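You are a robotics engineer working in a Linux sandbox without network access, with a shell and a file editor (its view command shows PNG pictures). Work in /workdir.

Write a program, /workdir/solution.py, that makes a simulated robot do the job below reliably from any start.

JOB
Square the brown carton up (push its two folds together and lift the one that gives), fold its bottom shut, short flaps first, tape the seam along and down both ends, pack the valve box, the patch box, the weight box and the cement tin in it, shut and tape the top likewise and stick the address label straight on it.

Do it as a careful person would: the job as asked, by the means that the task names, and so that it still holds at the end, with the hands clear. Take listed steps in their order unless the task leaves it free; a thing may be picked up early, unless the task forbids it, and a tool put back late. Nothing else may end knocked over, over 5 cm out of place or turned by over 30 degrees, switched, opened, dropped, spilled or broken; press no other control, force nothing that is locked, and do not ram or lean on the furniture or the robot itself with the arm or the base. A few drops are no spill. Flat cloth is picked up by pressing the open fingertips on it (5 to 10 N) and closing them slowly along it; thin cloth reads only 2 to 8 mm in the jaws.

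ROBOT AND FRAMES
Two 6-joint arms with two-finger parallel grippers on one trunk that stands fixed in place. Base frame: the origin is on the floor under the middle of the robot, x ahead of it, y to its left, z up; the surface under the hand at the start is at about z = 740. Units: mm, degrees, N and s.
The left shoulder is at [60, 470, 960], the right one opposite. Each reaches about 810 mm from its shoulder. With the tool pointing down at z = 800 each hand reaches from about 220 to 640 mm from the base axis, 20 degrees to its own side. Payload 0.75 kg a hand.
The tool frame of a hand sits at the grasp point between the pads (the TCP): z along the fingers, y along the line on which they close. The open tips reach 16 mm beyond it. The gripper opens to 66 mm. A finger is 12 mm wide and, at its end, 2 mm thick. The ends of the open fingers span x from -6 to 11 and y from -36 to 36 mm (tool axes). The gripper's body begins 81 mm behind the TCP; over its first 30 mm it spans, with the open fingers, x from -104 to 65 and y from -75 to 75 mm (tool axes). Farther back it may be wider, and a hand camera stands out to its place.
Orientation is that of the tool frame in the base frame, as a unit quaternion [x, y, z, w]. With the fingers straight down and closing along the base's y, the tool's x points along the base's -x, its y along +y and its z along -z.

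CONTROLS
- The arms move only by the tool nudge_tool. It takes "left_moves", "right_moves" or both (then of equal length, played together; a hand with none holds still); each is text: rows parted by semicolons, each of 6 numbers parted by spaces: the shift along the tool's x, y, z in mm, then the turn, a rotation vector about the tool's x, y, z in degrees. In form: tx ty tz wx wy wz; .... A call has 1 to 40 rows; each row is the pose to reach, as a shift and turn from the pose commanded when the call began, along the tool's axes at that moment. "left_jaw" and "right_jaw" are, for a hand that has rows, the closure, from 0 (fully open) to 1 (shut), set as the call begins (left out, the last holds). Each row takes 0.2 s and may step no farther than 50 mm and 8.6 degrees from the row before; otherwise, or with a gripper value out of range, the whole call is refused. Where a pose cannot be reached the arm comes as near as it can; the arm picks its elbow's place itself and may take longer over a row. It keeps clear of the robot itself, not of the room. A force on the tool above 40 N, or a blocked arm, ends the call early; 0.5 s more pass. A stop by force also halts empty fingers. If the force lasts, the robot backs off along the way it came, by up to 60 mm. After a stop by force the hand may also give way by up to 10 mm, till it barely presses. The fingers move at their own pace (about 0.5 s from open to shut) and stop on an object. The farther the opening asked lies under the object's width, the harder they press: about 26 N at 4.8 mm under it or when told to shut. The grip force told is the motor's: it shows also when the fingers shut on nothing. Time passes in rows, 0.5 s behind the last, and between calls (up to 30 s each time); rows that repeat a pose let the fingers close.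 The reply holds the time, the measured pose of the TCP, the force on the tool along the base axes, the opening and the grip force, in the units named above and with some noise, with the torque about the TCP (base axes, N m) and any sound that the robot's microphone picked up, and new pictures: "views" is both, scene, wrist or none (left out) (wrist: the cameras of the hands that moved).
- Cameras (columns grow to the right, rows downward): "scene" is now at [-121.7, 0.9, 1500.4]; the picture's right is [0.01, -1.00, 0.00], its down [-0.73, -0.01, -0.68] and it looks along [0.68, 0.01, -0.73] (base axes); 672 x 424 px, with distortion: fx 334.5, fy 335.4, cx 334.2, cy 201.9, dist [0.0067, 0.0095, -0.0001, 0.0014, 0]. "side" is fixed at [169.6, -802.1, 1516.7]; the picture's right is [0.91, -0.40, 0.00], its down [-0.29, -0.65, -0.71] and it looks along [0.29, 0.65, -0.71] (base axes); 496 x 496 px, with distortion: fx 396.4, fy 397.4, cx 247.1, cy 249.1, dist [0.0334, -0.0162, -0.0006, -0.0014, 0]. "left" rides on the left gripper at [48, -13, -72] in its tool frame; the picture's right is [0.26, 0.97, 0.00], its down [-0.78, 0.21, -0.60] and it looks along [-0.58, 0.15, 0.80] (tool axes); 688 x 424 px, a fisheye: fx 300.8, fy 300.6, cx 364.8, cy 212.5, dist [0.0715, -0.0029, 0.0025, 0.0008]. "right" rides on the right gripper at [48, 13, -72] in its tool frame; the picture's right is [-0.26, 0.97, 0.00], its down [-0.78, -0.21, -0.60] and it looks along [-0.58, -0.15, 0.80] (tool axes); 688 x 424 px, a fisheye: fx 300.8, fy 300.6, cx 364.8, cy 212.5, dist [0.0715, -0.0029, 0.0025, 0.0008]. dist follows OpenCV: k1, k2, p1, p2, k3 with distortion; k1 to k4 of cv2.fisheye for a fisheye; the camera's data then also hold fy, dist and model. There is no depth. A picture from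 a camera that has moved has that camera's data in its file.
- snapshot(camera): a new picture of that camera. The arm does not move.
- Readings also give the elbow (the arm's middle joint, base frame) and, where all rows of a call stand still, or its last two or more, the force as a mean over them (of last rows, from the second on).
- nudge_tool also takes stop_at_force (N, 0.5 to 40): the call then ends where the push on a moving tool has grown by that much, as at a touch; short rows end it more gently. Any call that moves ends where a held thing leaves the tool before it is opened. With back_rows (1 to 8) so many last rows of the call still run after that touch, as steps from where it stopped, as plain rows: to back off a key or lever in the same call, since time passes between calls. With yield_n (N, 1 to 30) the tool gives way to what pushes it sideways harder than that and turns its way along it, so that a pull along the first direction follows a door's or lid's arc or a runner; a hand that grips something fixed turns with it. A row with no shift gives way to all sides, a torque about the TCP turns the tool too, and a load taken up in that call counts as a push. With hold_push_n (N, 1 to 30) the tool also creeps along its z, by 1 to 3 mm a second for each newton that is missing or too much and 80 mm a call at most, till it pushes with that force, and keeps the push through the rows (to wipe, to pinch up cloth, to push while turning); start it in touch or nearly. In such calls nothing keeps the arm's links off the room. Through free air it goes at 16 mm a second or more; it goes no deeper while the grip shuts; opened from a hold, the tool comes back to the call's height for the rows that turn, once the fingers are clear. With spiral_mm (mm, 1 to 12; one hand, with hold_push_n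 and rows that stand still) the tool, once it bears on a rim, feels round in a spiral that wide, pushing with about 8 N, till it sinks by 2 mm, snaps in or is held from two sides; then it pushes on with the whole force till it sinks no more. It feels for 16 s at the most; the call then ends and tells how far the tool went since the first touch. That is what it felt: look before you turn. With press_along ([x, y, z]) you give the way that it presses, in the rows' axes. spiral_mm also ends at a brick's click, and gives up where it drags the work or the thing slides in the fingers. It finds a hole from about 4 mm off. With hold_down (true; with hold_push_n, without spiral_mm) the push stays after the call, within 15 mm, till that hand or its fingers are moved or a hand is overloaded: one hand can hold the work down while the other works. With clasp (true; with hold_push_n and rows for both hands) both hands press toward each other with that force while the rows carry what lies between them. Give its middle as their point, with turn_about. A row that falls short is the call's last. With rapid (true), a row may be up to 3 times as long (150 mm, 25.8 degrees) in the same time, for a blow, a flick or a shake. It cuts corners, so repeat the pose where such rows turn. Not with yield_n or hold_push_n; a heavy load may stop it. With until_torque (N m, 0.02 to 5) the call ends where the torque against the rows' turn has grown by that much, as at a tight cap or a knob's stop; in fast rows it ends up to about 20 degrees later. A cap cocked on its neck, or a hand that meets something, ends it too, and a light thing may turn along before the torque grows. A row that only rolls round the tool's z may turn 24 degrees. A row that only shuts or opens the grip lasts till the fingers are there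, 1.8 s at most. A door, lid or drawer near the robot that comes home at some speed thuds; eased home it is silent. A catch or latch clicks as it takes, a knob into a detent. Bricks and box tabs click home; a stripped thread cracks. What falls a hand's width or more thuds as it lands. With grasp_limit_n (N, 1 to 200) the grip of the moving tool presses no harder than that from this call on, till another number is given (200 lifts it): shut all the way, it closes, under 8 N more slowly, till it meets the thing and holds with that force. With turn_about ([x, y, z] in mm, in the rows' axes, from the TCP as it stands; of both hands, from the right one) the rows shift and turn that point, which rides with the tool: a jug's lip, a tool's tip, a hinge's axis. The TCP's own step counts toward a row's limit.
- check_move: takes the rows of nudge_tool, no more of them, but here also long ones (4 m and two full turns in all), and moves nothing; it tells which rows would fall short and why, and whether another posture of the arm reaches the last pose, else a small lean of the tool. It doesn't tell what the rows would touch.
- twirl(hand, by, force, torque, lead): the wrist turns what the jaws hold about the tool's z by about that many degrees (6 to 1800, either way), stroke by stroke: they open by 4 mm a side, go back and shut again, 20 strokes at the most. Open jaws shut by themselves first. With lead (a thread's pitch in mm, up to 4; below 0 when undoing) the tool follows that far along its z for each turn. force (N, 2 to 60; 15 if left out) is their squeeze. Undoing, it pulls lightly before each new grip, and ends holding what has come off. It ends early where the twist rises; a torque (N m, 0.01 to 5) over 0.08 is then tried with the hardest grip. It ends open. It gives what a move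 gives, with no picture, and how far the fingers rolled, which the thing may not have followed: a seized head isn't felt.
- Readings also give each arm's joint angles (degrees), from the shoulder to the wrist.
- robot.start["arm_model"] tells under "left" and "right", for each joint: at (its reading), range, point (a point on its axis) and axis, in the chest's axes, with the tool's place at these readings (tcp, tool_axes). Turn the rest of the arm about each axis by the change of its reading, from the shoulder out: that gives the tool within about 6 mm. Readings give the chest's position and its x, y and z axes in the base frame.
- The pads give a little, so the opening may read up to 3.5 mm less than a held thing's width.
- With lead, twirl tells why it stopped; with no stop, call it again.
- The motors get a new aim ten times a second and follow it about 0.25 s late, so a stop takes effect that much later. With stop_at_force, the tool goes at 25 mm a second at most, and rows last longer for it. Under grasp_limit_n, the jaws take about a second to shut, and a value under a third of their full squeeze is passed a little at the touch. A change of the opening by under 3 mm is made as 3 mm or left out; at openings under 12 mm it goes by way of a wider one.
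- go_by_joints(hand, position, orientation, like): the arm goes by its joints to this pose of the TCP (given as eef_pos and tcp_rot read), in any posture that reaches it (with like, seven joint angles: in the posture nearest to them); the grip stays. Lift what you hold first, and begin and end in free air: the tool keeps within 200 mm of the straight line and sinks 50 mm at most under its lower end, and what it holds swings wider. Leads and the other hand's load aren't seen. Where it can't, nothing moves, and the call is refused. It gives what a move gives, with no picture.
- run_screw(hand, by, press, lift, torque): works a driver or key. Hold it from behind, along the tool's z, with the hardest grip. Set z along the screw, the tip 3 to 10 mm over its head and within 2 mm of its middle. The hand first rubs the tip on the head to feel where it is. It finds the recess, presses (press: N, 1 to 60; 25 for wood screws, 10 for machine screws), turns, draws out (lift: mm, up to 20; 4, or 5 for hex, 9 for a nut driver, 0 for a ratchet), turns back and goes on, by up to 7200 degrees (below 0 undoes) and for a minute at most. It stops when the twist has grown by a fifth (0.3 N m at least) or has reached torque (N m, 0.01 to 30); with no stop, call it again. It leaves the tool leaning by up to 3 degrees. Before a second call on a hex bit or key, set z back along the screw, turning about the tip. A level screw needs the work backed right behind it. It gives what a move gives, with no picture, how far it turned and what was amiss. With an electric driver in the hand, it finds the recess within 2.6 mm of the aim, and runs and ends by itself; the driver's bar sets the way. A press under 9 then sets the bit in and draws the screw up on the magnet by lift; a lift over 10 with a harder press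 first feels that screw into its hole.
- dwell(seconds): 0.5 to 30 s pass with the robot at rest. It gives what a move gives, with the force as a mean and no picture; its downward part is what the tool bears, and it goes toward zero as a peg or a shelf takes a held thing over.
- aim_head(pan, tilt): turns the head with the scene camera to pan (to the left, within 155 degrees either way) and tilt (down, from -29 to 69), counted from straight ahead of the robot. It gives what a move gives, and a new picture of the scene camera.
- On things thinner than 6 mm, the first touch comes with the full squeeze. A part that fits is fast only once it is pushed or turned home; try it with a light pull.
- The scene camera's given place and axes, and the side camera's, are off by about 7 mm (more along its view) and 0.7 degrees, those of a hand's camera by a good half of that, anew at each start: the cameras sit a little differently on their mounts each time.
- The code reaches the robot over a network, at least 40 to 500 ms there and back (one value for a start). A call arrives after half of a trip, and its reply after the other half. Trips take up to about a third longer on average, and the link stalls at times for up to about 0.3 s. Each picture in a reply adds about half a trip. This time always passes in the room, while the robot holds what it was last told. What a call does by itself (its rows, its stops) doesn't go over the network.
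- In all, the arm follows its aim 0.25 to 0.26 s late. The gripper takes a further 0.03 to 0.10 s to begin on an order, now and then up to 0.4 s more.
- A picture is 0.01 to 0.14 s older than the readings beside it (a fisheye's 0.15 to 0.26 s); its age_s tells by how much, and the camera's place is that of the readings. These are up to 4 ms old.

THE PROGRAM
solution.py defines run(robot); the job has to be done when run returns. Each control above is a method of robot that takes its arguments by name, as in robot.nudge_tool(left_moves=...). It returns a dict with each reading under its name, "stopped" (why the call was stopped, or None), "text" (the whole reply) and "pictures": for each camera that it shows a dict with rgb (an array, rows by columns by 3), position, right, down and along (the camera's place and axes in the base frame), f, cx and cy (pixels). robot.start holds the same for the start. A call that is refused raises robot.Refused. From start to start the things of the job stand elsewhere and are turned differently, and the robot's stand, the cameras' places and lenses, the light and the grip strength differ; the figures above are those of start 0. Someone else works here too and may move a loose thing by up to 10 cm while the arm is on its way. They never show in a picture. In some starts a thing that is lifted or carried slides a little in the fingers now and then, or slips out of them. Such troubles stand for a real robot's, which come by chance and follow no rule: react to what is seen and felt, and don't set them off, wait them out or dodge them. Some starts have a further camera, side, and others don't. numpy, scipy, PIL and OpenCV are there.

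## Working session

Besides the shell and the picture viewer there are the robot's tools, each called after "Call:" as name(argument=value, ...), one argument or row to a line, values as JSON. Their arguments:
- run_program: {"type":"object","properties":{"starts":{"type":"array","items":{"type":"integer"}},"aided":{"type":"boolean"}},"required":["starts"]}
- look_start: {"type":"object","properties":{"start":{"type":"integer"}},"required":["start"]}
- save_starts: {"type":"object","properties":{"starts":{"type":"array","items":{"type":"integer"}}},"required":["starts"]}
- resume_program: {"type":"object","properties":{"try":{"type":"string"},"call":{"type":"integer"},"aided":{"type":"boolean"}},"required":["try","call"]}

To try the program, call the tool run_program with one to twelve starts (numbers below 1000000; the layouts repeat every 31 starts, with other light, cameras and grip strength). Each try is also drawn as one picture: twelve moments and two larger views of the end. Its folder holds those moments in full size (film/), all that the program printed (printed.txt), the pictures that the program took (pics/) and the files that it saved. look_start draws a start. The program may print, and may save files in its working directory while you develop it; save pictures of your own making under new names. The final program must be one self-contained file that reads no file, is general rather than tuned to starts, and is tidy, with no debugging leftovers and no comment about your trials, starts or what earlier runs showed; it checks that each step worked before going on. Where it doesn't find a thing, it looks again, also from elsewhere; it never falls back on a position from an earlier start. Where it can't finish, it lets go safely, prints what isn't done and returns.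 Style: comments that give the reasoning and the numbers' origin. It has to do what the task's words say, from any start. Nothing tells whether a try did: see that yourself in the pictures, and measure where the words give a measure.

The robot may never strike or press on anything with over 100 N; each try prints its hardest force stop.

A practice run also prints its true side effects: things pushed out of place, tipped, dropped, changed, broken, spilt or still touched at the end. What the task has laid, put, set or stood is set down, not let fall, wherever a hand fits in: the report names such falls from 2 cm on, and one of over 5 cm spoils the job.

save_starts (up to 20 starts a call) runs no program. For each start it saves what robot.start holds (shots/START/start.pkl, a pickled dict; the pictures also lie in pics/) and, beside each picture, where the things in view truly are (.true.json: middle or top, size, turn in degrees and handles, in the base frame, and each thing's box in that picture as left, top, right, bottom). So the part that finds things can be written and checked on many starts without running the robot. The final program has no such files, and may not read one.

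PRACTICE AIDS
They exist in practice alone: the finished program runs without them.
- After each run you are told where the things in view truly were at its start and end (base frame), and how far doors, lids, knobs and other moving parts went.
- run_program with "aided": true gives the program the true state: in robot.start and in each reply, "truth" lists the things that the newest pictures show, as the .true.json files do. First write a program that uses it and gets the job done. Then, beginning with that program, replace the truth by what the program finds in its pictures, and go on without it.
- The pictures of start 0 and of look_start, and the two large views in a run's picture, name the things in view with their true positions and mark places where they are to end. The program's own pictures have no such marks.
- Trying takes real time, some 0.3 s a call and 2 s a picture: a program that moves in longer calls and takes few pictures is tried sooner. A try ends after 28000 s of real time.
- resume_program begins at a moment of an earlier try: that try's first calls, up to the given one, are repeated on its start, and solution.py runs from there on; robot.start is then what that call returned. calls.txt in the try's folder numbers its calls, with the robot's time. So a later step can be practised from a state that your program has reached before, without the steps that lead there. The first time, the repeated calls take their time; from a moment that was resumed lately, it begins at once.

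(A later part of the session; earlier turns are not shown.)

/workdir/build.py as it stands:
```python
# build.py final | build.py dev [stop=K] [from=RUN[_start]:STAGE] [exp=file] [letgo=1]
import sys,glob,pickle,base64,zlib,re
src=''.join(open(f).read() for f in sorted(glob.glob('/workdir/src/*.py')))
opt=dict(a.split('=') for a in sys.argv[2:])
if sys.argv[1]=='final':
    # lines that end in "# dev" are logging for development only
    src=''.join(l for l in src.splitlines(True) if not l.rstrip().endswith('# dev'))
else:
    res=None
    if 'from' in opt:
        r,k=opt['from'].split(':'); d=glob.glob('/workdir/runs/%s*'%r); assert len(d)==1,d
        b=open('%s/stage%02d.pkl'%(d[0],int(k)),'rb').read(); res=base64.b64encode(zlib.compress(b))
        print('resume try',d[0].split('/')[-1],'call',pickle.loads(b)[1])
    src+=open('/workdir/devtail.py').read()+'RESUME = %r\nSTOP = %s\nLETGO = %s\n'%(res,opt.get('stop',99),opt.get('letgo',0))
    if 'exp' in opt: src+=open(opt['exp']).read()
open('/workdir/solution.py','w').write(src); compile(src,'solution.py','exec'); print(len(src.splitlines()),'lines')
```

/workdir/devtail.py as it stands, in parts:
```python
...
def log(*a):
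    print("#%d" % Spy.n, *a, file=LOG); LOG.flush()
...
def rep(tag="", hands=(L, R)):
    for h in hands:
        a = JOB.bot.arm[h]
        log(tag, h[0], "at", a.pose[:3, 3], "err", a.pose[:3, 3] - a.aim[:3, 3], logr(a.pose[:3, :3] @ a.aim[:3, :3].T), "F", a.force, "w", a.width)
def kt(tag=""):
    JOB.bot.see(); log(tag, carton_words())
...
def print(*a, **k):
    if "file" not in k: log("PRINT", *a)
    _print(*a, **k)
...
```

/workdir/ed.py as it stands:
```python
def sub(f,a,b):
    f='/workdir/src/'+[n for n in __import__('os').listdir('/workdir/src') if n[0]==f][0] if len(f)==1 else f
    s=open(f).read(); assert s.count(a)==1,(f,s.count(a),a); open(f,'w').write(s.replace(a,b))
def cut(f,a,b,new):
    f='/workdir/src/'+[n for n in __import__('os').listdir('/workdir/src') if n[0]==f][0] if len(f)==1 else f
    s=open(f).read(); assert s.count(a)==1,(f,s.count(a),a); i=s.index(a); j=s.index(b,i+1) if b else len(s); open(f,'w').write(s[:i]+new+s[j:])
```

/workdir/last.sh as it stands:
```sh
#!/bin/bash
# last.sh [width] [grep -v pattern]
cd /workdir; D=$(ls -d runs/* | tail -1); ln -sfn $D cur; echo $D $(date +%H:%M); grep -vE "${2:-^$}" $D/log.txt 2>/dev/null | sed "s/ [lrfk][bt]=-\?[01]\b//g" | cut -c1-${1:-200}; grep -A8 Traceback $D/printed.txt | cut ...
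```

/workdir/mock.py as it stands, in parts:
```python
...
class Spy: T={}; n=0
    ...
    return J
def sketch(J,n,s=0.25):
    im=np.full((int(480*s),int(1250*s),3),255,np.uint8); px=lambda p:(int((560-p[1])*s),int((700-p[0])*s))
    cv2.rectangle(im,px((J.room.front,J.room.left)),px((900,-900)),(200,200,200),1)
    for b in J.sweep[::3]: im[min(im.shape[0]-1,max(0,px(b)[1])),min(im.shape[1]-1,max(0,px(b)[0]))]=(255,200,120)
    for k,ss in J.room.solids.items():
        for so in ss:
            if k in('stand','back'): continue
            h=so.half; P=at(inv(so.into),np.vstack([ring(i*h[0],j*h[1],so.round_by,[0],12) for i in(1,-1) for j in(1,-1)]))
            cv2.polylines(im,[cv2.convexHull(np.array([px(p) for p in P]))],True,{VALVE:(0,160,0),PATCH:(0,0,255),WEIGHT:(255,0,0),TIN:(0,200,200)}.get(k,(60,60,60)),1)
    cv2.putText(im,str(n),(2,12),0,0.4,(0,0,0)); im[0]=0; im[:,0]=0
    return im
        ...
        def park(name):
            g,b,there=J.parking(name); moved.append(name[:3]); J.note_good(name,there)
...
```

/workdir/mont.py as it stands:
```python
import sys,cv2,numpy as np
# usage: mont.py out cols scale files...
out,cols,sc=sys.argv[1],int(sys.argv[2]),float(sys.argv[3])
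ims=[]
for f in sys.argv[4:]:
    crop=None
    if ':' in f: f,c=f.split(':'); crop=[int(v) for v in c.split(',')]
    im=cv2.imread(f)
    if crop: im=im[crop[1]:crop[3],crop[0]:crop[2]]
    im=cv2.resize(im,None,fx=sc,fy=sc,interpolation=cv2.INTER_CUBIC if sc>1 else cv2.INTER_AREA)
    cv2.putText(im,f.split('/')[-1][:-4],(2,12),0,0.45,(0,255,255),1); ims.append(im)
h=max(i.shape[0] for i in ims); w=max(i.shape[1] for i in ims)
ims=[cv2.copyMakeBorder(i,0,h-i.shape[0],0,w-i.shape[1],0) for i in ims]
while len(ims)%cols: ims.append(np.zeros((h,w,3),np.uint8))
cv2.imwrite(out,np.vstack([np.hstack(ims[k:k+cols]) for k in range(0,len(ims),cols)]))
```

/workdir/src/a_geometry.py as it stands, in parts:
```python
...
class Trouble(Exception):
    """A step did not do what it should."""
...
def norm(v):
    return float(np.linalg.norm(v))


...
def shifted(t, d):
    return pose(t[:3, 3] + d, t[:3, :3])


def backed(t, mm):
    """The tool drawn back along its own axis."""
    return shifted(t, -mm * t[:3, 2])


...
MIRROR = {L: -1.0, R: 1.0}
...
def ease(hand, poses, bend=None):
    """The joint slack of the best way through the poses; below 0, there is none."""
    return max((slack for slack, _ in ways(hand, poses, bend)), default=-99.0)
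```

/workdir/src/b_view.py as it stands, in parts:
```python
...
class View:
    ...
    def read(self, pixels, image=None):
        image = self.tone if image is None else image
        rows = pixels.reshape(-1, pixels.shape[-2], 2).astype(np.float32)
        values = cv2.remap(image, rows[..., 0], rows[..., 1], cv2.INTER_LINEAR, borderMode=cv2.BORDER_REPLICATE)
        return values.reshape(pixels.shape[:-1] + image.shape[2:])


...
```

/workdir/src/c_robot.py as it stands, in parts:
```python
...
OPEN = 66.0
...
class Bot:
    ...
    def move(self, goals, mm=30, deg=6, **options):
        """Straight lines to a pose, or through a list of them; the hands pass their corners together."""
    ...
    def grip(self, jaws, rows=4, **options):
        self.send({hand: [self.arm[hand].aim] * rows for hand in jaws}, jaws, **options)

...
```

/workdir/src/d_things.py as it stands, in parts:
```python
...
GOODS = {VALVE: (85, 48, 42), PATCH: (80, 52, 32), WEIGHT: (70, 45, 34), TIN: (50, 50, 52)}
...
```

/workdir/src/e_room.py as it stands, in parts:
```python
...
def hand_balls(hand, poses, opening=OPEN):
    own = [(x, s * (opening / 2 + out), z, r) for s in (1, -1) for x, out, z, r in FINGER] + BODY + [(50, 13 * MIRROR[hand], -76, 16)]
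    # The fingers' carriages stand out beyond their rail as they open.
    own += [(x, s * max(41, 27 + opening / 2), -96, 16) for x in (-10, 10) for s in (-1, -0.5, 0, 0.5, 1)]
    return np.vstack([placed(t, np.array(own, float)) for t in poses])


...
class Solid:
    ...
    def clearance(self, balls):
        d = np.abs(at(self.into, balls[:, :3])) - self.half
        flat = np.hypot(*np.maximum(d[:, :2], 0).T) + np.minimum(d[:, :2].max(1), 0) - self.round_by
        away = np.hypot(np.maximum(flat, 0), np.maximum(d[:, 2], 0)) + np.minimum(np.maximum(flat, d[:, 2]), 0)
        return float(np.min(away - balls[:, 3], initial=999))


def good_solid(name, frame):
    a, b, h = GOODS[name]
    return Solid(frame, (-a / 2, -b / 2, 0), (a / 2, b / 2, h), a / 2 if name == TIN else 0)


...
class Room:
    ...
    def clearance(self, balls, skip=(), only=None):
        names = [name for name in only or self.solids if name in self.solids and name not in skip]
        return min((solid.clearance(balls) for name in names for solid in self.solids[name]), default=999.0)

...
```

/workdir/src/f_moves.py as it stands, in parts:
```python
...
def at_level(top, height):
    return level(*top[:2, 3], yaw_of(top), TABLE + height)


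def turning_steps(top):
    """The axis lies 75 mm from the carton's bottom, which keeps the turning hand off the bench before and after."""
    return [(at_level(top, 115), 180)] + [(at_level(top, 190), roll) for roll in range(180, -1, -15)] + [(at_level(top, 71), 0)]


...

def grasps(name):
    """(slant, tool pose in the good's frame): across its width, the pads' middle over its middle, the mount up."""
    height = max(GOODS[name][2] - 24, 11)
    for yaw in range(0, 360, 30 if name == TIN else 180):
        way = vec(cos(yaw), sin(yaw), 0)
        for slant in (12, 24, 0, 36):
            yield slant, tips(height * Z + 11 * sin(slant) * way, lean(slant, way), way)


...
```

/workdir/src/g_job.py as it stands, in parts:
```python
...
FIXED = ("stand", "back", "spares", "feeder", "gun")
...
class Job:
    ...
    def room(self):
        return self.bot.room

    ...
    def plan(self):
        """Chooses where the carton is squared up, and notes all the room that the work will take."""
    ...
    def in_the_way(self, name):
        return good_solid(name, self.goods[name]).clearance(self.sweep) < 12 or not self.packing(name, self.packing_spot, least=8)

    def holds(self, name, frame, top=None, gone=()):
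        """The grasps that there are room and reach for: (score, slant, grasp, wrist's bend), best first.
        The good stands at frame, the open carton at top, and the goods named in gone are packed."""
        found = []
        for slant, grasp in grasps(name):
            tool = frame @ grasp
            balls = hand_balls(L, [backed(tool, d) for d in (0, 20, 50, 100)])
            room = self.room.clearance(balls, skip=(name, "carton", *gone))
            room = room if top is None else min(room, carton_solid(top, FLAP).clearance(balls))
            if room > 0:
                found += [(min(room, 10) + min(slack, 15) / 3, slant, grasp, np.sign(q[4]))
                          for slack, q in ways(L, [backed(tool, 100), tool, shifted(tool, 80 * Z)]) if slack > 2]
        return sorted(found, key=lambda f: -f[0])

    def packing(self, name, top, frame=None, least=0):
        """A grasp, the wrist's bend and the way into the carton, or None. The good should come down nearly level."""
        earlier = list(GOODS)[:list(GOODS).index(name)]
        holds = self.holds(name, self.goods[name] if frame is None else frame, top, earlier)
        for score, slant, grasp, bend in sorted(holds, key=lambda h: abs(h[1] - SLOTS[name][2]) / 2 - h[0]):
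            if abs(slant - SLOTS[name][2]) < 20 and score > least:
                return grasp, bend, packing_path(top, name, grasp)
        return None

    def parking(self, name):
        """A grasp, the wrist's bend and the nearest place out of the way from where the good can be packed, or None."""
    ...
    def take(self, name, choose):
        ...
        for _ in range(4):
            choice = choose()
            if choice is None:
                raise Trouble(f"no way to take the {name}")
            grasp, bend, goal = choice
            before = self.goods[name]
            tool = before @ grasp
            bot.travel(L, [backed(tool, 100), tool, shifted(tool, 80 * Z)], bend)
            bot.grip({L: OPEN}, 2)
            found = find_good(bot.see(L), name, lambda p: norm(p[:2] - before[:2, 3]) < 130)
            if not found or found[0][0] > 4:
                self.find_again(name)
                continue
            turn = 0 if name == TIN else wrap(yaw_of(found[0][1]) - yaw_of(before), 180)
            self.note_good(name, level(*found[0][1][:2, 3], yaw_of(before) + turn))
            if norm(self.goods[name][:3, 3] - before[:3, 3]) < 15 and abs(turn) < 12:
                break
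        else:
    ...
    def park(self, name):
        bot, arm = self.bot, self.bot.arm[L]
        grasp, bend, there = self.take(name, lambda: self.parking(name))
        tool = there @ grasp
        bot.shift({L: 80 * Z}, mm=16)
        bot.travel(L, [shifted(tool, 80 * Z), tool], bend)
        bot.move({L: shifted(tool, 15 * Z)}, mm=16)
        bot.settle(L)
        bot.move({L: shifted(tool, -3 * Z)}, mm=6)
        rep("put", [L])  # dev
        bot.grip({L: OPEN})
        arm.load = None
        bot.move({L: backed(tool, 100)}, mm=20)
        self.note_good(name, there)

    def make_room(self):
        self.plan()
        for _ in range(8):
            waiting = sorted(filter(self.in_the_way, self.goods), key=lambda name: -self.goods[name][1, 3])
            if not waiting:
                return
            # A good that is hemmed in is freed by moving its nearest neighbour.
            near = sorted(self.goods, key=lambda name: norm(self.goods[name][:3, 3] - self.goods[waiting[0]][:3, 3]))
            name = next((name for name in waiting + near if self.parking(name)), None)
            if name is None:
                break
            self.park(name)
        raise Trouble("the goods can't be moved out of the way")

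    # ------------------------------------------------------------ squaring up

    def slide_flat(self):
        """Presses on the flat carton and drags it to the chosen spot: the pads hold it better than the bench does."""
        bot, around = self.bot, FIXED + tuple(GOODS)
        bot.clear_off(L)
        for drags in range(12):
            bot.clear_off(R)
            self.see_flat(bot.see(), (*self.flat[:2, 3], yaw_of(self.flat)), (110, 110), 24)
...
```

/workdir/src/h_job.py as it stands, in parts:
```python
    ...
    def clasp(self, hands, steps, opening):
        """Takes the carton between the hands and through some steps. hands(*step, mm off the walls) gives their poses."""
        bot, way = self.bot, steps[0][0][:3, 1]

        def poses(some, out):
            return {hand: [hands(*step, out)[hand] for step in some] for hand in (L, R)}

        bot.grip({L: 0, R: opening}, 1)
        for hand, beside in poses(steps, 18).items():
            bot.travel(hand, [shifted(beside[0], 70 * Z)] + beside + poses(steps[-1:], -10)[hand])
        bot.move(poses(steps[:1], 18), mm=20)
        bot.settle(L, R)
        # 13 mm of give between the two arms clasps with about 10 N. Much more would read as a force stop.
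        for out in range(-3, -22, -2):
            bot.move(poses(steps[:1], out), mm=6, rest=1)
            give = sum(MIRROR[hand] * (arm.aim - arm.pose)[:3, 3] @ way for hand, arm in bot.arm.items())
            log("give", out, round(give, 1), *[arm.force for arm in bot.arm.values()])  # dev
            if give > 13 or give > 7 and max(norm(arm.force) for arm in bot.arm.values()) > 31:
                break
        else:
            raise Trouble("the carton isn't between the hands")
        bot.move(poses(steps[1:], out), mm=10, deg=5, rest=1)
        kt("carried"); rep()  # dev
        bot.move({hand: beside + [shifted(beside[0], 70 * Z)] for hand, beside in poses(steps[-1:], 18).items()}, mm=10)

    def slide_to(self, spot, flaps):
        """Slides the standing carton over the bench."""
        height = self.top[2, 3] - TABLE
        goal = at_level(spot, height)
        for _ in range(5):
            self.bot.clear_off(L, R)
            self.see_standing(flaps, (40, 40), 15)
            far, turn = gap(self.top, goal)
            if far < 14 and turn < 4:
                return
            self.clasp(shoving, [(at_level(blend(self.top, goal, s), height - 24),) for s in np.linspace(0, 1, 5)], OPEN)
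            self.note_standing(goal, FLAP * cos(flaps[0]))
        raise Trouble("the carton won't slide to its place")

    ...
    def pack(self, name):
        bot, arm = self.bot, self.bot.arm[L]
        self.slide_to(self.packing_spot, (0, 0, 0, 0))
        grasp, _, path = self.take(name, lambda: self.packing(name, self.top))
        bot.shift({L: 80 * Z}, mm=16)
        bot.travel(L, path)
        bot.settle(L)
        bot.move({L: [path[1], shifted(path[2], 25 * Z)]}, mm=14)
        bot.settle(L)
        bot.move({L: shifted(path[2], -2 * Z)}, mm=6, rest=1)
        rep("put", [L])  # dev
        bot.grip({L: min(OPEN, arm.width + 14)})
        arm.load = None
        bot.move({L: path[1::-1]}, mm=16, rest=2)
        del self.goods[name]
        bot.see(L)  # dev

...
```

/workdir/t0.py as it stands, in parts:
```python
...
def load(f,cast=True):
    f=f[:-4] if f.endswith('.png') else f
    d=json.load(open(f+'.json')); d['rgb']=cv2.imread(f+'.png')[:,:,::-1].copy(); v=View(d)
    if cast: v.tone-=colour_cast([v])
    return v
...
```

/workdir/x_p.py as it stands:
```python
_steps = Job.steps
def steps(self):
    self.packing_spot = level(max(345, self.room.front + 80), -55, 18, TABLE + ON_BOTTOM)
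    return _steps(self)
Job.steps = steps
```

```bash
cd /workdir && grep -E "give|carried| [lr] at" runs/087_start0/log.txt | sed "s/ [lrfk][bt]=-\?[0-9]*\b//g" | tail -24 | cut -c1-150; tail -3 runs/088_start0/calls.txt; ls runs/088_start0 | head -30
```

```text
#290 give -3 2.4 [-6.4 15.8  6. ] [22.1 -2.4 -7.3]
#291 give -5 6.4 [-7.9 17.3  4.4] [24.2 -3.8 -7.7]
#292 give -7 10.1 [-9.3 22.4  6.7] [25.4 -7.2 -8.2]
#293 give -9 13.9 [-11.2  23.7   8.9] [26.4 -8.  -7. ]
#295 carried K [337.8 -71.8 876.9] yaw 20.8 l_z -0.01 h_z -1.00 th 88
#295  l at [294.   55.2 902. ] err [-0.9  1.4  0.2] [ 0.1  0.2 -0.1] F [ 1.3  0.3 -6.2] w 0.0
#295  r at [ 393.4 -204.8  903.4] err [  8.3 -10.9   2.2] [-0.3 -0.5 -1.5] F [ 15.9 -12.   -5. ] w 66.0
#305 give -3 2.7 [-7.1 12.9  8.6] [13.7 -1.4 -8.9]
#306 give -5 7.3 [-9.5 16.7 10.3] [13.5 -6.1 -8.4]
#307 give -7 11.0 [-11.2  21.2  11.6] [ 13.7 -12.1  -8.1]
#308 give -9 15.5 [-12.8  28.1  13.9] [ 13.9 -13.8  -8.3]
#310 carried K [320.9 -74.2 941. ] yaw 20.6 l_z -0.02 h_z -0.71 th 88
#310  l at [293.6  57.8 923.3] err [-2.8  4.7 -9.5] [ 1.3  0.6 -0.2] F [  0.9   4.3 -10.5] w 0.0
#310  r at [ 389.2 -203.4  928.3] err [ 4.  -8.3 -2.8] [-0.1  0.3 -1.1] F [ 5.2 -8.4  2.7] w 66.0
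#312 carried K [315.4 -77.  921. ] yaw 20.9 l_z -0.03 h_z 0.27 th 88
#312  l at [292.9  57.4 924.1] err [-3.5  4.2 -8.7] [ 1.2  0.7 -0.2] F [  1.9   4.6 -10.8] w 0.0
#312  r at [ 390.9 -202.3  930.4] err [ 4.2 -7.7  0.2] [ 0.2 -0.3 -0.9] F [ -7.8 -11.3   5.9] w 66.0
#314 carried K [318.9 -74.1 902.1] yaw 18.6 l_z 0.02 h_z 0.78 th 88
#314  l at [293.3  58.3 924. ] err [-3.   5.1 -8.7] [ 1.3  0.7 -0.1] F [  0.1   5.7 -10.1] w 0.0
#314  r at [ 390.8 -203.1  930.7] err [ 4.  -8.6 -1.4] [-0.7 -0.4 -0.7] F [14.1 -8.5 -6.8] w 66.0
#316 carried K [339.3 -70.2 792.4] yaw 19.7 l_z -0.00 h_z 1.00 th 88
#316  l at [297.3  57.4 814.3] err [0.9 4.2 0.5] [ 0.2 -0.   0.7] F [-9.6 24.3 16.3] w 0.0
#316  r at [ 393.2 -204.4  816.1] err [ 7.  -9.7  2.8] [-0.2 -0.4 -0.8] F [ -8.9 -16.5  13.5] w 66.0
308 705.4 s nudge_tool
309 714.1 s nudge_tool
310 720.9 s nudge_tool
calls.txt
film
film.png
log.txt
pics
printed.txt
s282_scene.pkl
s282_scene.png
s295_scene.pkl
s295_scene.png
s299_scene.pkl
s299_scene.png
solution.py
truth000.pkl
truth282.pkl
truth295.pkl
truth299.pkl
```

```bash
cd /workdir && cat > /tmp/e1.py <<'EOF'
from ed import *
cut('h','        # 13 mm of give','    def slide_to(','''        # 13 mm of give between the two arms clasps with about 10 N. With the joints' friction on top of it,
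        # much more would read as a force stop; so the clasp is also eased for the last step.
        for out in range(-3, -22, -2):
            bot.move(poses(steps[:1], out), mm=6, rest=1)
            give = sum(MIRROR[hand] * (arm.aim - arm.pose)[:3, 3] @ way for hand, arm in bot.arm.items())
            log("give", out, round(give, 1), *[arm.force for arm in bot.arm.values()])  # dev
            if give > 8:
                break
        else:
            raise Trouble("the carton isn't between the hands")
        out -= (13 - give) / 2
        held = poses(steps[:-1], out)
        bot.move({hand: held[hand] + poses(steps[-1:], out + 1.5)[hand] for hand in (L, R)}, mm=10, deg=5, rest=1)
        kt("carried"); rep()  # dev
        bot.move({hand: beside + [shifted(beside[0], 70 * Z)] for hand, beside in poses(steps[-1:], 18).items()}, mm=10)

''')
sub('f','''    return [(at_level(top, 115), 180)] + [(at_level(top, 190), roll) for roll in range(180, -1, -15)] + [(at_level(top, 71), 0)]
''','''    steps = [(115, 180)] + [(190, roll) for roll in range(180, -1, -15)] + [(88, 0), (73, 0)]
    return [(at_level(top, height), roll) for height, roll in steps]
''')
EOF
python3 /tmp/e1.py; python3 build.py dev from=081:10 stop=12 exp=x_p.py
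```

```text
resume try 081_start0 call 279
2074 lines
```

Call:
resume_program(
  try="081_start0",
  call=279,
  aided=true,
)

```text
start 0: the program ran to its end; ended at 812 s after 81 calls; force stops 0; side effects: none; picture: runs/089_start0/film.png
truly, at the start (base frame, mm): brown carton middle [440.0, -215.0, 742.0], turned -90.0 degrees; valve box middle [290.0, -31.0, 761.0], turned -102.0 degrees; brown carton inside top [395.0, -215.0, 828.0], turned -90.0 degrees; patch box middle [338.0, 147.0, 756.0], turned -21.0 degrees; weight box middle [435.0, 77.0, 757.0], turned 72.0 degrees; cement tin middle [445.0, 0.0, 766.0], turned -90.0 degrees; address label middle [555.0, 30.0, 815.0], turned -90.0 degrees; brown carton back wall middle [440.0, -385.0, 752.0], turned to 178.0 degrees (shut 90.0, open 0.0); brown carton back top flap middle [534.0, -385.0, 752.0], turned to 0.0 degrees (shut 90.0, open 0.0); brown carton right wall middle [440.0, -420.0, 745.0], turned to 2.0 degrees (shut 90.0, open 0.0); brown carton right top flap middle [530.0, -420.0, 745.0], turned to -0.0 degrees (shut 90.0, open 0.0); brown carton back bottom flap middle [346.0, -385.0, 752.0], turned to 0.0 degrees (shut 90.0, open 0.0); brown carton front top flap middle [534.0, -215.0, 742.0], turned to 0.0 degrees (shut 90.0, open 0.0); brown carton right bottom flap middle [350.0, -420.0, 745.0], turned to -0.0 degrees (shut 90.0, open 0.0); brown carton left wall middle [440.0, -180.0, 749.0], turned to 2.0 degrees (shut 90.0, open 0.0); brown carton left top flap middle [530.0, -180.0, 749.0], turned to 0.0 degrees (shut 90.0, open 0.0)
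truly, at the end (base frame, mm): brown carton middle [423.0, -22.0, 792.0], turned -71.0 degrees; valve box middle [393.0, -89.0, 768.0], turned 108.0 degrees; brown carton inside top [342.0, -51.0, 748.0], turned -71.0 degrees; patch box middle [359.0, -2.0, 763.0], turned -66.0 degrees; weight box middle [435.0, 77.0, 757.0], turned 72.0 degrees; cement tin middle [512.0, 136.0, 766.0], turned -90.0 degrees; address label middle [555.0, 30.0, 815.0], turned -90.0 degrees
truly, parts that move: brown carton back wall turns from 90 (shut) to 0 (open) degrees: 178 at the start, 91.7 to 178 on the way, 91.7 at the end; brown carton back top flap turns from 90 (shut) to 0 (open) degrees: 0 at the start, 0 to 0.8 on the way, 0.7 at the end; brown carton right wall turns from 90 (shut) to 0 (open) degrees: 2 at the start, 2 to 88.3 on the way, 88.3 at the end; brown carton right top flap turns from 90 (shut) to 0 (open) degrees: -0 at the start, -0.1 to -0 on the way, -0.1 at the end; brown carton back bottom flap turns from 90 (shut) to 0 (open) degrees: 0 at the start, 0 to 90.3 on the way, 90.2 at the end; brown carton front top flap turns from 90 (shut) to 0 (open) degrees: 0 at the start, 0 to 1.7 on the way, 0 at the end; brown carton right bottom flap turns from 90 (shut) to 0 (open) degrees: -0 at the start, -0 to 90 on the way, 89.9 at the end; brown carton left wall turns from 90 (shut) to 0 (open) degrees: 2 at the start, 2 to 88.3 on the way, 88.3 at the end
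FAILED 11 pack_all Trouble('no way to take the weight box')
```

```bash
cd /workdir && ./last.sh 170 "give"
```

```text
runs/089_start0 05:59
#282 standing [ 370.5 -174.3   40.8   -3.2   79.2   85.9   88.2   77.3] 0.50 K [ 364.5 -171.2  876.1] yaw 40.8 l_z -0.00 h_z -1.00 th 88 lb=90 rb=90 fb=90 kb=90
#294 carried K [340.5 -54.  876.6] yaw 19.0 l_z -0.00 h_z -1.00 th 88 lb=90 rb=90 fb=90 kb=90
#294  l at [302.4  74.8 903. ] err [-1.3  2.6 -3.3] [0.6 0.4 0.1] F [ 4.  -5.1 -9.5] w 0.0
#294  r at [ 390.7 -188.8  906.9] err [ 4.4 -6.6  0.6] [-0.2 -0.3 -0.9] F [13.3 -5.7 -5.9] w 66.0
#298 standing [345.3 -54.   18.7  -1.8  84.8  85.1  83.4  84.9] 0.54 K [339.5 -52.2 876.2] yaw 17.7 l_z 0.00 h_z -1.00 th 90 rb=90 kb=90
#309 carried K [343.6 -52.7 797.4] yaw 19.7 l_z 0.01 h_z 1.00 th 88 lb=89 rb=89 fb=90 kb=90
#309  l at [303.3  75.5 818.1] err [1.2 2.2 2.3] [ 0.4 -1.4  0.3] F [-11.3  17.3  22.6] w 0.0
#309  r at [ 394.3 -188.4  814.4] err [ 5.9 -7.  -0.8] [-0.3 -0.5 -1. ] F [ -5.6 -10.5   5.7] w 26.0
#310 === done 10 turn_over cpu 1 t 721.6
#313 standing [348.  -54.4  19.1   1.8   1.6   0.5  -1.7   2.3] 0.62 no carton in truth
#320 valve box [308.8 242.4] 3 ('err', array([7.8, 1.4]), 2, 0)
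#323 valve box [311.5 240.6] 2 ('err', array([10.5, -0.4]), 1, 0)
#327 at good l at [309.4 239.2 771.9] err [-0.  -1.4 -0.7] [-0.3  0.2 -0.1] F [-6.4  6.4  5.5] w 66.0
#328 gripped l at [310.1 239.3 771.7] err [ 0.7 -1.3 -0.9] [-0.3  0.2  0. ] F [-3.   4.2  6.3] w 46.8
#334 put l at [393.2 -92.  785.3] err [ 0.6  0.7 -1.7] [ 0.   0.  -0.2] F [-3.1  4.   5. ] w 46.8
#340 standing [349.1 -54.7  19.4   1.8   1.2   0.7  -1.3   2.6] 0.59 no carton in truth
#343 patch box [345. 154.] -24 ('err', array([ 8., -2.]), 0, 0)
#347 at good l at [343.3 154.3 760.9] err [ 0.2 -0.6 -4.7] [ 0.2  0.2 -0.1] F [ 6.9 -7.  -8.8] w 65.8
#348 gripped l at [342.  155.9 760.4] err [-1.1  1.  -5.2] [ 0.5  0.1 -0.2] F [ 5.6 -5.7 -2.5] w 50.5
#354 put l at [364.1 -10.2 786. ] err [-1.1 -0.3 -2.3] [0.1 0.1 0.2] F [ 1.5 -1.5  4.5] w 50.5
#360 standing [350.  -54.8  19.3   2.    1.    0.7  -0.8   2.1] 0.58 no carton in truth
#360 FAILED 11 pack_all Trouble('no way to take the weight box') [('pack_all', 1957), ('pack', 1941), ('take', 1499)]
```

```bash
cd /workdir && ls cur/*.png | tr '\n' ' '; python3 mont.py v/a.png 2 0.7 cur/s33[6-9]_left.png cur/s35[6-9]_left.png; rm -f /tmp/job*.pkl; (python3 mock.py $(seq 0 15) > /tmp/m1.txt 2>&1 & python3 mock.py $(seq 16 30) > /tmp/m2.txt 2>&1; wait); cat /tmp/m1.txt /tmp/m2.txt | cut -c1-170; python3 mont.py v/a.png 2 0.7 cur/s33[6-9]_left.png cur/s35[6-9]_left.png
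```

```text
cur/film.png cur/s282_scene.png cur/s294_scene.png cur/s298_scene.png cur/s309_scene.png cur/s313_scene.png cur/s318_left.png cur/s320_scene.png cur/s323_left.png cur/s337_left.png cur/s340_scene.png cur/s343_left.png cur/s357_left.png cur/s360_scene.png plan [380. -60.] 0 margin 25 front 250.0 350.0 [0. 0.] touch 33 7 0 ok ['wei', 'cem', 'val'] 2s
plan [380. -60.] 0 margin 22 front 250.0 450.0 [2.7 0.6] touch 23 10 1 ok ['cem'] 1s
plan [365.   0.] 0 margin 21 front 260.0 395.0 [3.5 1. ] touch 15 12 2 ok ['pat', 'val', 'cem'] 3s
plan [380.   0.] 0 margin 16 front 255.0 445.0 [2.7 0.6] touch 45 6 3 ok ['cem', 'wei', 'val'] 4s
plan [380. -60.] 0 margin 25 front 260.0 335.0 [3.6 0.8] touch -22 14 4 ok ['pat', 'cem', 'val'] 2s
plan [380.   0.] 0 margin 16 front 260.0 435.0 [0. 0.] touch 33 7 5 ok ['val', 'cem'] 3s
plan [380.   0.] 0 margin 18 front 255.0 450.0 [2.4 0.7] touch 38 7 6 ok ['val', 'cem'] 3s
plan [365. -24.] 0 margin 15 front 260.0 445.0 [3.3 0.6] touch 3 16 7 ok ['val', 'cem'] 1s
no gun 8
8 no room to square the carton up
plan [380. -60.] 0 margin 23 front 260.0 355.0 [5.2 1.5] touch -23 18 9 ok ['pat', 'cem', 'val'] 2s
plan [385.  36.] 0 margin 15 front 300.0 505.0 [0. 0.] touch 37 11 10 ok ['val'] 2s
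plan [380. -60.] 0 margin 25 front 250.0 340.0 [0. 0.] touch 33 7 11 ok ['val', 'cem'] 1s
plan [380.   0.] 0 margin 16 front 250.0 455.0 [0. 0.] touch 41 7 12 ok ['wei', 'val', 'cem'] 2s
plan [380. -60.] 0 margin 25 front 310.0 395.0 [0.6 0.2] touch 35 13 13 ok ['cem', 'val'] 2s
plan [380. -60.] 0 margin 25 front 265.0 340.0 [0.1 0.1] touch 29 13 14 ok ['pat', 'wei', 'val'] 2s
plan [380. -48.] 0 margin 19 front 250.0 395.0 [0. 0.] touch 40 7 15 ok ['val', 'cem'] 2s
plan [390. -48.] 0 margin 19 front 305.0 400.0 [0.2 0. ] touch 39 11 16 ok ['val', 'cem'] 1s
plan [365. -60.] 0 margin 6 front 225.0 350.0 [0. 0.] touch 24 5 17 the goods can't be moved out of the way ['pat', 'val', 'cem', 'cem', 'cem', 'cem', 'cem', 'cem'] 4s
plan [380. -36.] 0 margin 17 front 235.0 405.0 [1.1 0.5] touch 18 4 18 ok ['pat', 'val', 'cem'] 2s
plan [365. -24.] 0 margin 18 front 250.0 410.0 [1.  0.4] touch -6 5 19 ok ['val', 'cem'] 2s
plan [395. -24.] 10 margin 16 front 250.0 460.0 [0.1 0. ] touch 32 10 20 ok ['pat', 'cem'] 2s
plan [385. -60.] 0 margin 18 front 300.0 410.0 [0.5 0.1] touch -5 13 21 ok ['val', 'cem'] 2s
plan [380. -60.] 0 margin 25 front 255.0 345.0 [1.4 0.7] touch 20 12 22 the goods can't be moved out of the way ['pat', 'cem', 'val', 'cem', 'cem', 'cem', 'cem', 'cem'] 4
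plan [380. -60.] 0 margin 25 front 260.0 345.0 [9.5 2.7] touch 13 13 23 ok ['pat', 'wei', 'val'] 2s
plan [365. -12.] 0 margin 9 front 245.0 390.0 [5.3 1.5] touch 5 12 24 the goods can't be moved out of the way ['val', 'cem', 'cem', 'cem', 'cem', 'cem', 'cem', 'cem'] 6s
plan [365.  48.] 10 margin 19 front 250.0 495.0 [1.3 0.2] touch 29 6 25 ok ['pat', 'val'] 4s
plan [380. -48.] 0 margin 17 front 250.0 440.0 [2.1 0. ] touch 15 7 26 ok ['val', 'cem'] 1s
plan [380. -60.] 0 margin 25 front 250.0 355.0 [0.5 0.3] touch 31 7 27 ok ['pat', 'wei', 'val', 'cem'] 2s
plan [380. -60.] 0 margin 25 front 250.0 350.0 [0. 0.] touch 33 7 28 ok ['wei', 'pat', 'val', 'cem'] 2s
plan [380.  12.] 10 margin 17 front 310.0 415.0 [8.7 1.5] touch -6 13 29 ok ['pat', 'cem', 'val'] 3s
plan [380.  12.] 0 margin 18 front 255.0 435.0 [3.9 1.1] touch 8 6 30 the goods can't be moved out of the way ['cem', 'val', 'pat', 'pat', 'pat', 'pat', 'pat', 'pat'] 5s
```

View /workdir/v/a.png

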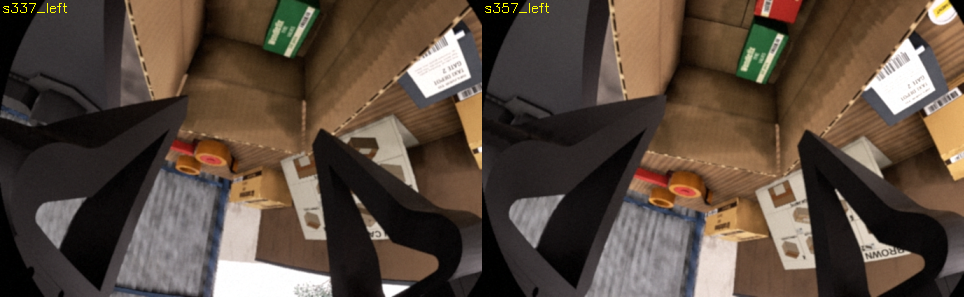

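```bash
cd /workdir && sed -i 's/def sketch(J,n,s=0.25)/def sketch(J,n,s=0.4)/; s/save(ims,.a.,5)/save(ims,"a",2)/' mock.py && python3 mock.py 17 22 24 30 | cut -c1-60
```

```text
plan [365. -60.] 0 margin 6 front 225.0 350.0 [0. 0.] touch 
plan [380. -60.] 0 margin 25 front 255.0 345.0 [1.4 0.7] tou
plan [365. -12.] 0 margin 9 front 245.0 390.0 [5.3 1.5] touc
plan [380.  12.] 0 margin 18 front 255.0 435.0 [3.9 1.1] tou
```

View /workdir/v/a.png

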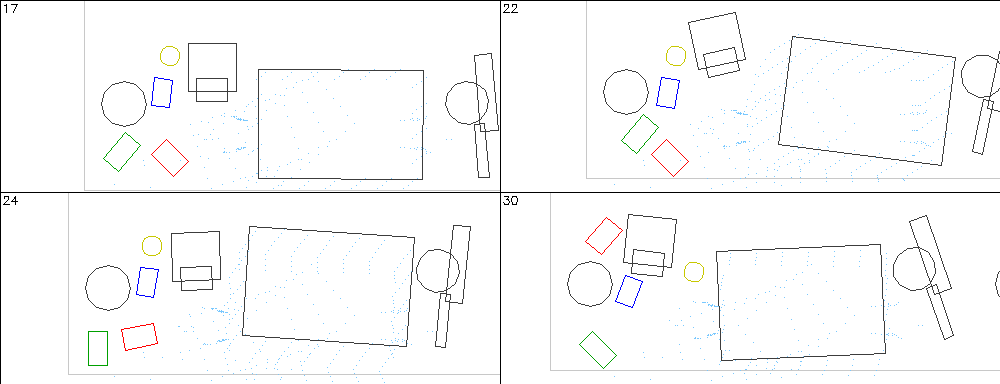

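```bash
cd /workdir && cat > t22.py <<'EOF'
exec(open('mock.py').read().split("if __name__")[0])
for n in range(31):
    if n==8: continue
    J=pickle.load(open(f'/tmp/job{n}.pkl','rb'))
    out=[]
    for name in GOODS:
        res=[]
        for op in (66,GOODS[name][1]+12):
          best=(-99,)
          for slant,g in grasps(name):
            tool=J.goods[name]@g; balls=hand_balls(L,[backed(tool,d) for d in (0,20,50,100)],min(66,op))
            c=min((J.room.clearance(balls,only=[k]),k[:4]) for k in FIXED)
            e=ease(L,[backed(tool, 100), tool, shifted(tool, 80 * Z)])
            if e>2: best=max(best,(round(c[0]),c[1],slant,round(e)))
          res.append(best)
        if res[0][0]<8: out.append((name[:3],res))
    if out: print(n,out)
EOF
python3 t22.py; python3 - <<'EOF'
import json,glob
for n in (17,22,24,30):
    T={}
    for f in glob.glob('/workdir/shots/%d/**/*.true.json'%n,recursive=True):
        d=json.load(open(f)); d=d if isinstance(d,list) else d.get('things',d)
        for t in d:
            if t['name'] in('spare tape roll','weight box'): T[t['name'],tuple(t['centre'])]=t['size']
    print(n,T)
EOF
```

```text
4 [('pat', [(3, 'feed', 36, 20), (3, 'feed', 36, 20)])]
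14 [('wei', [(6, 'spar', 36, 19), (10, 'spar', 36, 19)])]
17 [('wei', [(0, 'feed', 12, 15), (4, 'feed', 12, 15)])]
22 [('wei', [(-1, 'spar', 12, 13), (3, 'spar', 12, 13)])]
24 [('wei', [(-1, 'spar', 12, 16), (2, 'spar', 12, 16)])]
28 [('wei', [(6, 'spar', 12, 3), (9, 'spar', 12, 3)])]
30 [('wei', [(-3, 'spar', 12, 3), (-1, 'spar', 0, 5)])]
17 {('weight box', (468.0, 155.0, 757.0)): [70.0, 45.0, 34.0]}
22 {('weight box', (467.0, 140.0, 757.0)): [70.0, 45.0, 34.0], ('spare tape roll', (470.0, 250.0, 764.0)): [108.0, 108.0, 48.0]}
24 {('weight box', (474.0, 192.0, 757.0)): [70.0, 45.0, 34.0]}
30 {('weight box', (451.0, 237.0, 757.0)): [70.0, 45.0, 34.0], ('spare tape roll', (470.0, 350.0, 764.0)): [108.0, 108.0, 48.0]}
```

```bash
cd /workdir && cat > /tmp/e1.py <<'EOF'
from ed import *
sub('g','''for d in (0, 20, 50, 100)])
            room =''','''for d in (0, 20, 50, 100)], opening_for(name))
            room =''')
sub('g','''            if room > 0:
                found''','''            # The balls are some mm fatter than the fingers.
            if room > -4:
                found''')
sub('g','def packing(self, name, top, frame=None, least=0):','def packing(self, name, top, frame=None, least=-4):')
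sub('g''','''        return good_solid(name, self.goods[name]).clearance(self.sweep) < 12 or not self.packing(name, self.packing_spot, least=8)
''','''        return good_solid(name, self.goods[name]).clearance(self.sweep) < 12

    def awkward(self, name):
        """Whether the good is easier to take now than it will be when it is to be packed."""
        holds = self.holds(name, self.goods[name])
        return holds and not self.packing(name, self.packing_spot, least=min(8, holds[0][0] - 3))
''')
cut('g','    def make_room(','    # ------------------------------------------------------------ squaring up','''    def make_room(self):
        self.plan()
        unmoved = list(self.goods)
        while True:
            waiting = sorted(filter(self.in_the_way, unmoved), key=lambda name: -self.goods[name][1, 3])
            # A good that is hemmed in is freed by moving its nearest neighbour.
            near = sorted(unmoved, key=lambda name: norm((self.goods[name] - self.goods[waiting[0]])[:3, 3])) if waiting else []
            name = next((name for name in waiting + list(filter(self.awkward, unmoved)) + near if self.parking(name)), None)
            if name is None:
                break
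            self.park(name)
            unmoved.remove(name)
        if waiting:
            raise Trouble(f"the {waiting[0]} can't be moved out of the way")

''')
sub('g','''            bot.grip({L: OPEN}, 2)
            found = find_good''','''            bot.grip({L: opening_for(name)}, 2)
            found = find_good''')
sub('g','''        bot.grip({L: OPEN})
        arm.load = None
        bot.move({L: backed(tool, 100)}, mm=20)''','''        bot.grip({L: opening_for(name)})
        arm.load = None
        bot.move({L: backed(tool, 100)}, mm=20)''')
sub('h','min(OPEN, arm.width + 14)','opening_for(name)')
sub('f','''def grasps(name):''','''def opening_for(name):
    """No wider than need be: some goods stand only 3 cm from their neighbours."""
    return GOODS[name][1] + 13.0


def grasps(name):''')
EOF
python3 /tmp/e1.py; python3 build.py dev; (python3 mock.py $(seq 0 15) > /tmp/m1.txt 2>&1 & python3 mock.py $(seq 16 30) > /tmp/m2.txt 2>&1; wait); cat /tmp/m1.txt /tmp/m2.txt | sed 's/.*touch//' | tr '\n' ';'; python3 build.py dev stop=17
```

```text
2081 lines
 33 7 0 ok ['wei', 'cem', 'val'] 2s; 23 10 1 ok ['cem'] 1s; 15 12 2 ok ['pat', 'val', 'cem'] 3s; 45 6 3 ok ['cem', 'wei', 'val'] 4s; -22 14 4 ok ['cem', 'val', 'pat'] 2s; 33 7 5 ok ['val', 'cem'] 3s; 38 7 6 ok ['val', 'cem'] 3s; 3 16 7 ok ['val'] 1s;8 no room to square the carton up; -23 18 9 ok ['pat', 'cem', 'val'] 2s; 37 11 10 ok ['val'] 3s; 33 7 11 ok ['val', 'cem'] 2s; 41 7 12 ok ['val', 'cem', 'wei'] 4s; 35 13 13 ok ['cem', 'val'] 2s; 29 13 14 ok ['pat', 'val', 'wei'] 2s; 40 7 15 ok ['val', 'cem'] 2s; 39 11 16 ok ['val', 'cem'] 1s; 24 5 17 ok ['val', 'cem', 'pat'] 5s; 18 4 18 ok ['pat', 'val', 'cem'] 2s; -6 5 19 ok ['val', 'cem'] 2s; 32 10 20 ok ['pat', 'cem'] 2s; -5 13 21 ok ['val', 'cem'] 2s; 20 12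 22 ok ['pat', 'cem', 'val'] 2s; 13 13 23 ok ['pat', 'wei', 'val'] 2s; 5 12 24 ok ['val', 'cem'] 4s; 29 6 25 ok ['pat', 'val'] 4s; 15 7 26 ok ['val', 'cem'] 1s; 31 7 27 ok ['pat', 'wei', 'val', 'cem'] 2s; 33 7 28 ok ['pat', 'val', 'cem', 'wei'] 2s; -6 13 29 ok ['pat', 'cem', 'val'] 3s; 8 6 30 ok ['cem', 'val'] 2s;2081 lines
```

Call:
run_program(
  starts=[0],
  aided=true,
)

```text
start 0: the program ran to its end; ended at 886 s after 437 calls; force stops 0; side effects: none; picture: runs/090_start0/film.png
truly, at the start (base frame, mm): brown carton middle [440.0, -215.0, 742.0], turned -90.0 degrees; valve box middle [290.0, -31.0, 761.0], turned -102.0 degrees; brown carton inside top [395.0, -215.0, 828.0], turned -90.0 degrees; patch box middle [338.0, 147.0, 756.0], turned -21.0 degrees; weight box middle [435.0, 77.0, 757.0], turned 72.0 degrees; cement tin middle [445.0, 0.0, 766.0], turned -90.0 degrees; address label middle [555.0, 30.0, 815.0], turned -90.0 degrees; brown carton back wall middle [440.0, -385.0, 752.0], turned to 178.0 degrees (shut 90.0, open 0.0); brown carton back top flap middle [534.0, -385.0, 752.0], turned to 0.0 degrees (shut 90.0, open 0.0); brown carton right wall middle [440.0, -420.0, 745.0], turned to 2.0 degrees (shut 90.0, open 0.0); brown carton right top flap middle [530.0, -420.0, 745.0], turned to -0.0 degrees (shut 90.0, open 0.0); brown carton back bottom flap middle [346.0, -385.0, 752.0], turned to 0.0 degrees (shut 90.0, open 0.0); brown carton front top flap middle [534.0, -215.0, 742.0], turned to 0.0 degrees (shut 90.0, open 0.0); brown carton right bottom flap middle [350.0, -420.0, 745.0], turned to -0.0 degrees (shut 90.0, open 0.0); brown carton left wall middle [440.0, -180.0, 749.0], turned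 to 2.0 degrees (shut 90.0, open 0.0); brown carton left top flap middle [530.0, -180.0, 749.0], turned to 0.0 degrees (shut 90.0, open 0.0)
truly, at the end (base frame, mm): brown carton middle [461.0, -112.0, 792.0], turned -52.0 degrees; valve box middle [468.0, -181.0, 768.0], turned -66.0 degrees; brown carton inside top [393.0, -166.0, 748.0], turned -52.0 degrees; patch box middle [395.0, -111.0, 763.0], turned -50.0 degrees; weight box middle [337.0, -153.0, 764.0], turned 124.0 degrees; cement tin middle [401.0, -232.0, 773.0], turned -49.0 degrees; address label middle [555.0, 30.0, 815.0], turned -90.0 degrees; brown carton right top flap middle [469.0, -263.0, 882.0], turned to 0.1 degrees (shut 90.0, open 0.0); brown carton left top flap middle [319.0, -72.0, 882.0], turned to 0.4 degrees (shut 90.0, open 0.0); brown carton right wall middle [469.0, -263.0, 792.0], turned to 88.6 degrees (shut 90.0, open 0.0); brown carton left wall middle [318.0, -71.0, 792.0], turned to 88.6 degrees (shut 90.0, open 0.0); brown carton right bottom flap middle [442.0, -230.0, 745.0], turned to 89.7 degrees (shut 90.0, open 0.0); brown carton back top flap middle [327.0, -222.0, 886.0], turned to 0.5 degrees (shut 90.0, open 0.0); brown carton left bottom flap middle [346.0, -105.0, 745.0], turned to 89.7 degrees (shut 90.0, open 0.0); brown carton front top flap middle [461.0, -112.0, 886.0], turned to -0.1 degrees (shut 90.0, open 0.0); brown carton back wall middle [327.0, -222.0, 792.0], turned to 91.4 degrees (shut 90.0, open 0.0)
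truly, parts that move: brown carton back wall turns from 90 (shut) to 0 (open) degrees: 178 at the start, 45 to 178 on the way, 91.4 at the end; brown carton back top flap turns from 90 (shut) to 0 (open) degrees: 0 at the start, 0 to 2.2 on the way, 0.5 at the end; brown carton right wall turns from 90 (shut) to 0 (open) degrees: 2 at the start, 2 to 135 on the way, 88.6 at the end; brown carton right top flap turns from 90 (shut) to 0 (open) degrees: -0 at the start, -0 to 0.1 on the way, 0.1 at the end; brown carton back bottom flap turns from 90 (shut) to 0 (open) degrees: 0 at the start, 0 to 90.3 on the way, 90 at the end; brown carton front top flap turns from 90 (shut) to 0 (open) degrees: 0 at the start, -0.8 to 1.4 on the way, -0.1 at the end; brown carton right bottom flap turns from 90 (shut) to 0 (open) degrees: -0 at the start, -0 to 122.6 on the way, 89.7 at the end; brown carton left wall turns from 90 (shut) to 0 (open) degrees: 2 at the start, 2 to 135 on the way, 88.6 at the end
FAILED 11 pack_all Trouble("the carton won't slide to its place")
```

```bash
cd /workdir && ./last.sh 150 "give" | tail -32; grep -E "lying|bent" cur/log.txt | cut -c1-130
```

```text
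#324 put l at [364.3 -12.3 779. ] err [-3.3 -0.4 -3.1] [ 0.5  0.1 -0. ] F [0.9 0.6 6.6] w 50.5
#330 standing [350.4 -56.7  18.1   1.1   2.8  -2.6  -0.8   1.6] 0.59 no carton in truth
#333 weight box [461.2  84.9] 90 ('err', array([ 7.2, -4.1]), 0, 0)
#337 at good l at [463.   83.7 767.5] err [ 1.7 -3.2  1.9] [-0.6 -0.6 -0.3] F [ 0.4 -1.3  4. ] w 59.5
#338 gripped l at [461.8  85.9 766.1] err [ 0.6 -1.   0.5] [-0.3 -0.1 -0.3] F [-10.5   6.5   5.2] w 44.2
#344 put l at [310.3 -29.8 782.5] err [ 0.4  0.9 -3.3] [-0.2 -0.  -0. ] F [0.5 0.2 2.9] w 44.2
#350 standing [354.5 -58.   17.8   1.4   1.1  -1.3  -0.3   0.9] 0.60 no carton in truth
#353 cement tin [532.8 132.6] -4 ('err', array([ 6.8, -5.4]), 85, 0)
#357 at good l at [531.1 134.3 778.6] err [-1.8 -0.4 -4. ] [0.  0.3 0. ] F [ 19.5 -10.7  -6.8] w 63.2
#358 gripped l at [529.8 134.1 779.2] err [-3.2 -0.5 -3.4] [-0.1  0.5 -0.3] F [16.7 -8.4 -0.8] w 49.0
#364 put l at [ 342.8 -114.9  796. ] err [-0.2 -0.5  3. ] [-0.2  0.1  0.3] F [-3.1  1.6  9.7] w 49.0
#370 standing [354.3 -58.2  17.8   1.2   1.3  -1.2  -0.4   1. ] 0.58 no carton in truth
#381 carried K [ 393.3 -163.5  792.3] yaw 38.3 l_z -0.00 h_z 1.00 th 89 lb=89 rb=89 kb=90
#381  l at [287.9 -80.1 824.4] err [-4.9  0.3 -3.3] [ 0.6  0.8 -0.5] F [-7.  17.3  7. ] w 0.0
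#381  r at [ 466.6 -289.2  825.3] err [ 2.6 -4.7 -0.2] [-0.2 -0.2 -0.7] F [-9.7 -3.5  4.2] w 66.0
#385 standing [ 400.7 -168.    38.1    1.     1.     0.2   -1.2    0.4] 0.60 K [ 392.7 -163.6  792. ] yaw 39.2 l_z 0.00 h_z 1.00 th 90
#395 carried K [ 394.7 -165.5  792.3] yaw 37.7 l_z -0.00 h_z 1.00 th 89 lb=89 rb=89 kb=90
#395  l at [291.1 -80.2 825.5] err [-2.2  0.7 -2.2] [ 0.1  0.1 -0.1] F [-3.7 14.7  5.9] w 0.0
#395  r at [ 469.  -291.3  823.7] err [ 5.4 -7.3 -1.8] [-0.9 -0.3 -1. ] F [19.4 -2.3 -8.8] w 66.0
#399 standing [ 401.8 -169.4   37.9    0.9    1.6   -0.5   -1.2   -0.4] 0.57 K [ 394.3 -165.7  792. ] yaw 38.6 l_z 0.00 h_z 1.00 th 90
#409 carried K [ 394.  -166.   792.3] yaw 38.0 l_z -0.00 h_z 1.00 th 89 lb=89 rb=89 kb=90
#409  l at [290.5 -80.5 826.3] err [-2.5  0.3 -1.4] [ 0.1  0.5 -0.3] F [-3.4 11.8  5.6] w 0.0
#409  r at [ 468.8 -291.2  823.8] err [ 5.2 -7.  -1.7] [-0.7 -0.8 -1. ] F [20.7 -0.6 -8.7] w 66.0
#413 standing [ 401.4 -169.3   37.7    0.6    1.3   -0.6   -1.    -2. ] 0.60 K [ 393.5 -166.1  792.1] yaw 38.9 l_z 0.00 h_z 1.00 th 90
#423 carried K [ 394.  -166.1  792.3] yaw 37.9 l_z -0.00 h_z 1.00 th 89 lb=89 rb=89 kb=90
#423  l at [291.4 -80.6 825.9] err [-1.7  0.2 -1.8] [0.2 0.1 0. ] F [-5.3 15.   5.6] w 0.0
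#423  r at [ 468.6 -291.2  824. ] err [ 4.9 -7.1 -1.5] [-0.9 -0.4 -1.1] F [19.7 -2.4 -8. ] w 66.0
#427 standing [ 400.8 -169.7   37.5    0.7    1.6   -1.    -0.9   -1.6] 0.59 K [ 393.8 -165.8  792. ] yaw 38.6 l_z 0.00 h_z 1.00 th 90
#436 carried K [ 393.7 -167.   792.3] yaw 38.1 l_z -0.00 h_z 1.00 th 89 lb=89 rb=89 kb=90
#436  l at [290.2 -82.  827.2] err [-2.6 -1.5 -0.5] [ 0.2  0.3 -0.2] F [-5.3 14.   5.9] w 0.0
#436  r at [ 468.  -292.3  822.6] err [ 4.1 -7.9 -3. ] [-0.6 -0.6 -0.8] F [19.3 -1.9 -7.8] w 66.0
#437 FAILED 11 pack_all Trouble("the carton won't slide to its place") [('pack_all', 1970), ('slide_to', 1940)]
#109 bent 126 K [ 381.1 -186.3  805. ] yaw 3.2 l_z 0.00 h_z -0.00 th 134 lb=0 rb=0 kb=0 lt=0 rt=0 kt=0
#114 lying [ 385.7 -247.2    2.7    3.8] 0.63 K [ 382.6 -244.9  828.4] yaw 2.9 l_z 0.00 h_z 0.00 th 94 rb=0 kb=0 rt=0 kt=0
```

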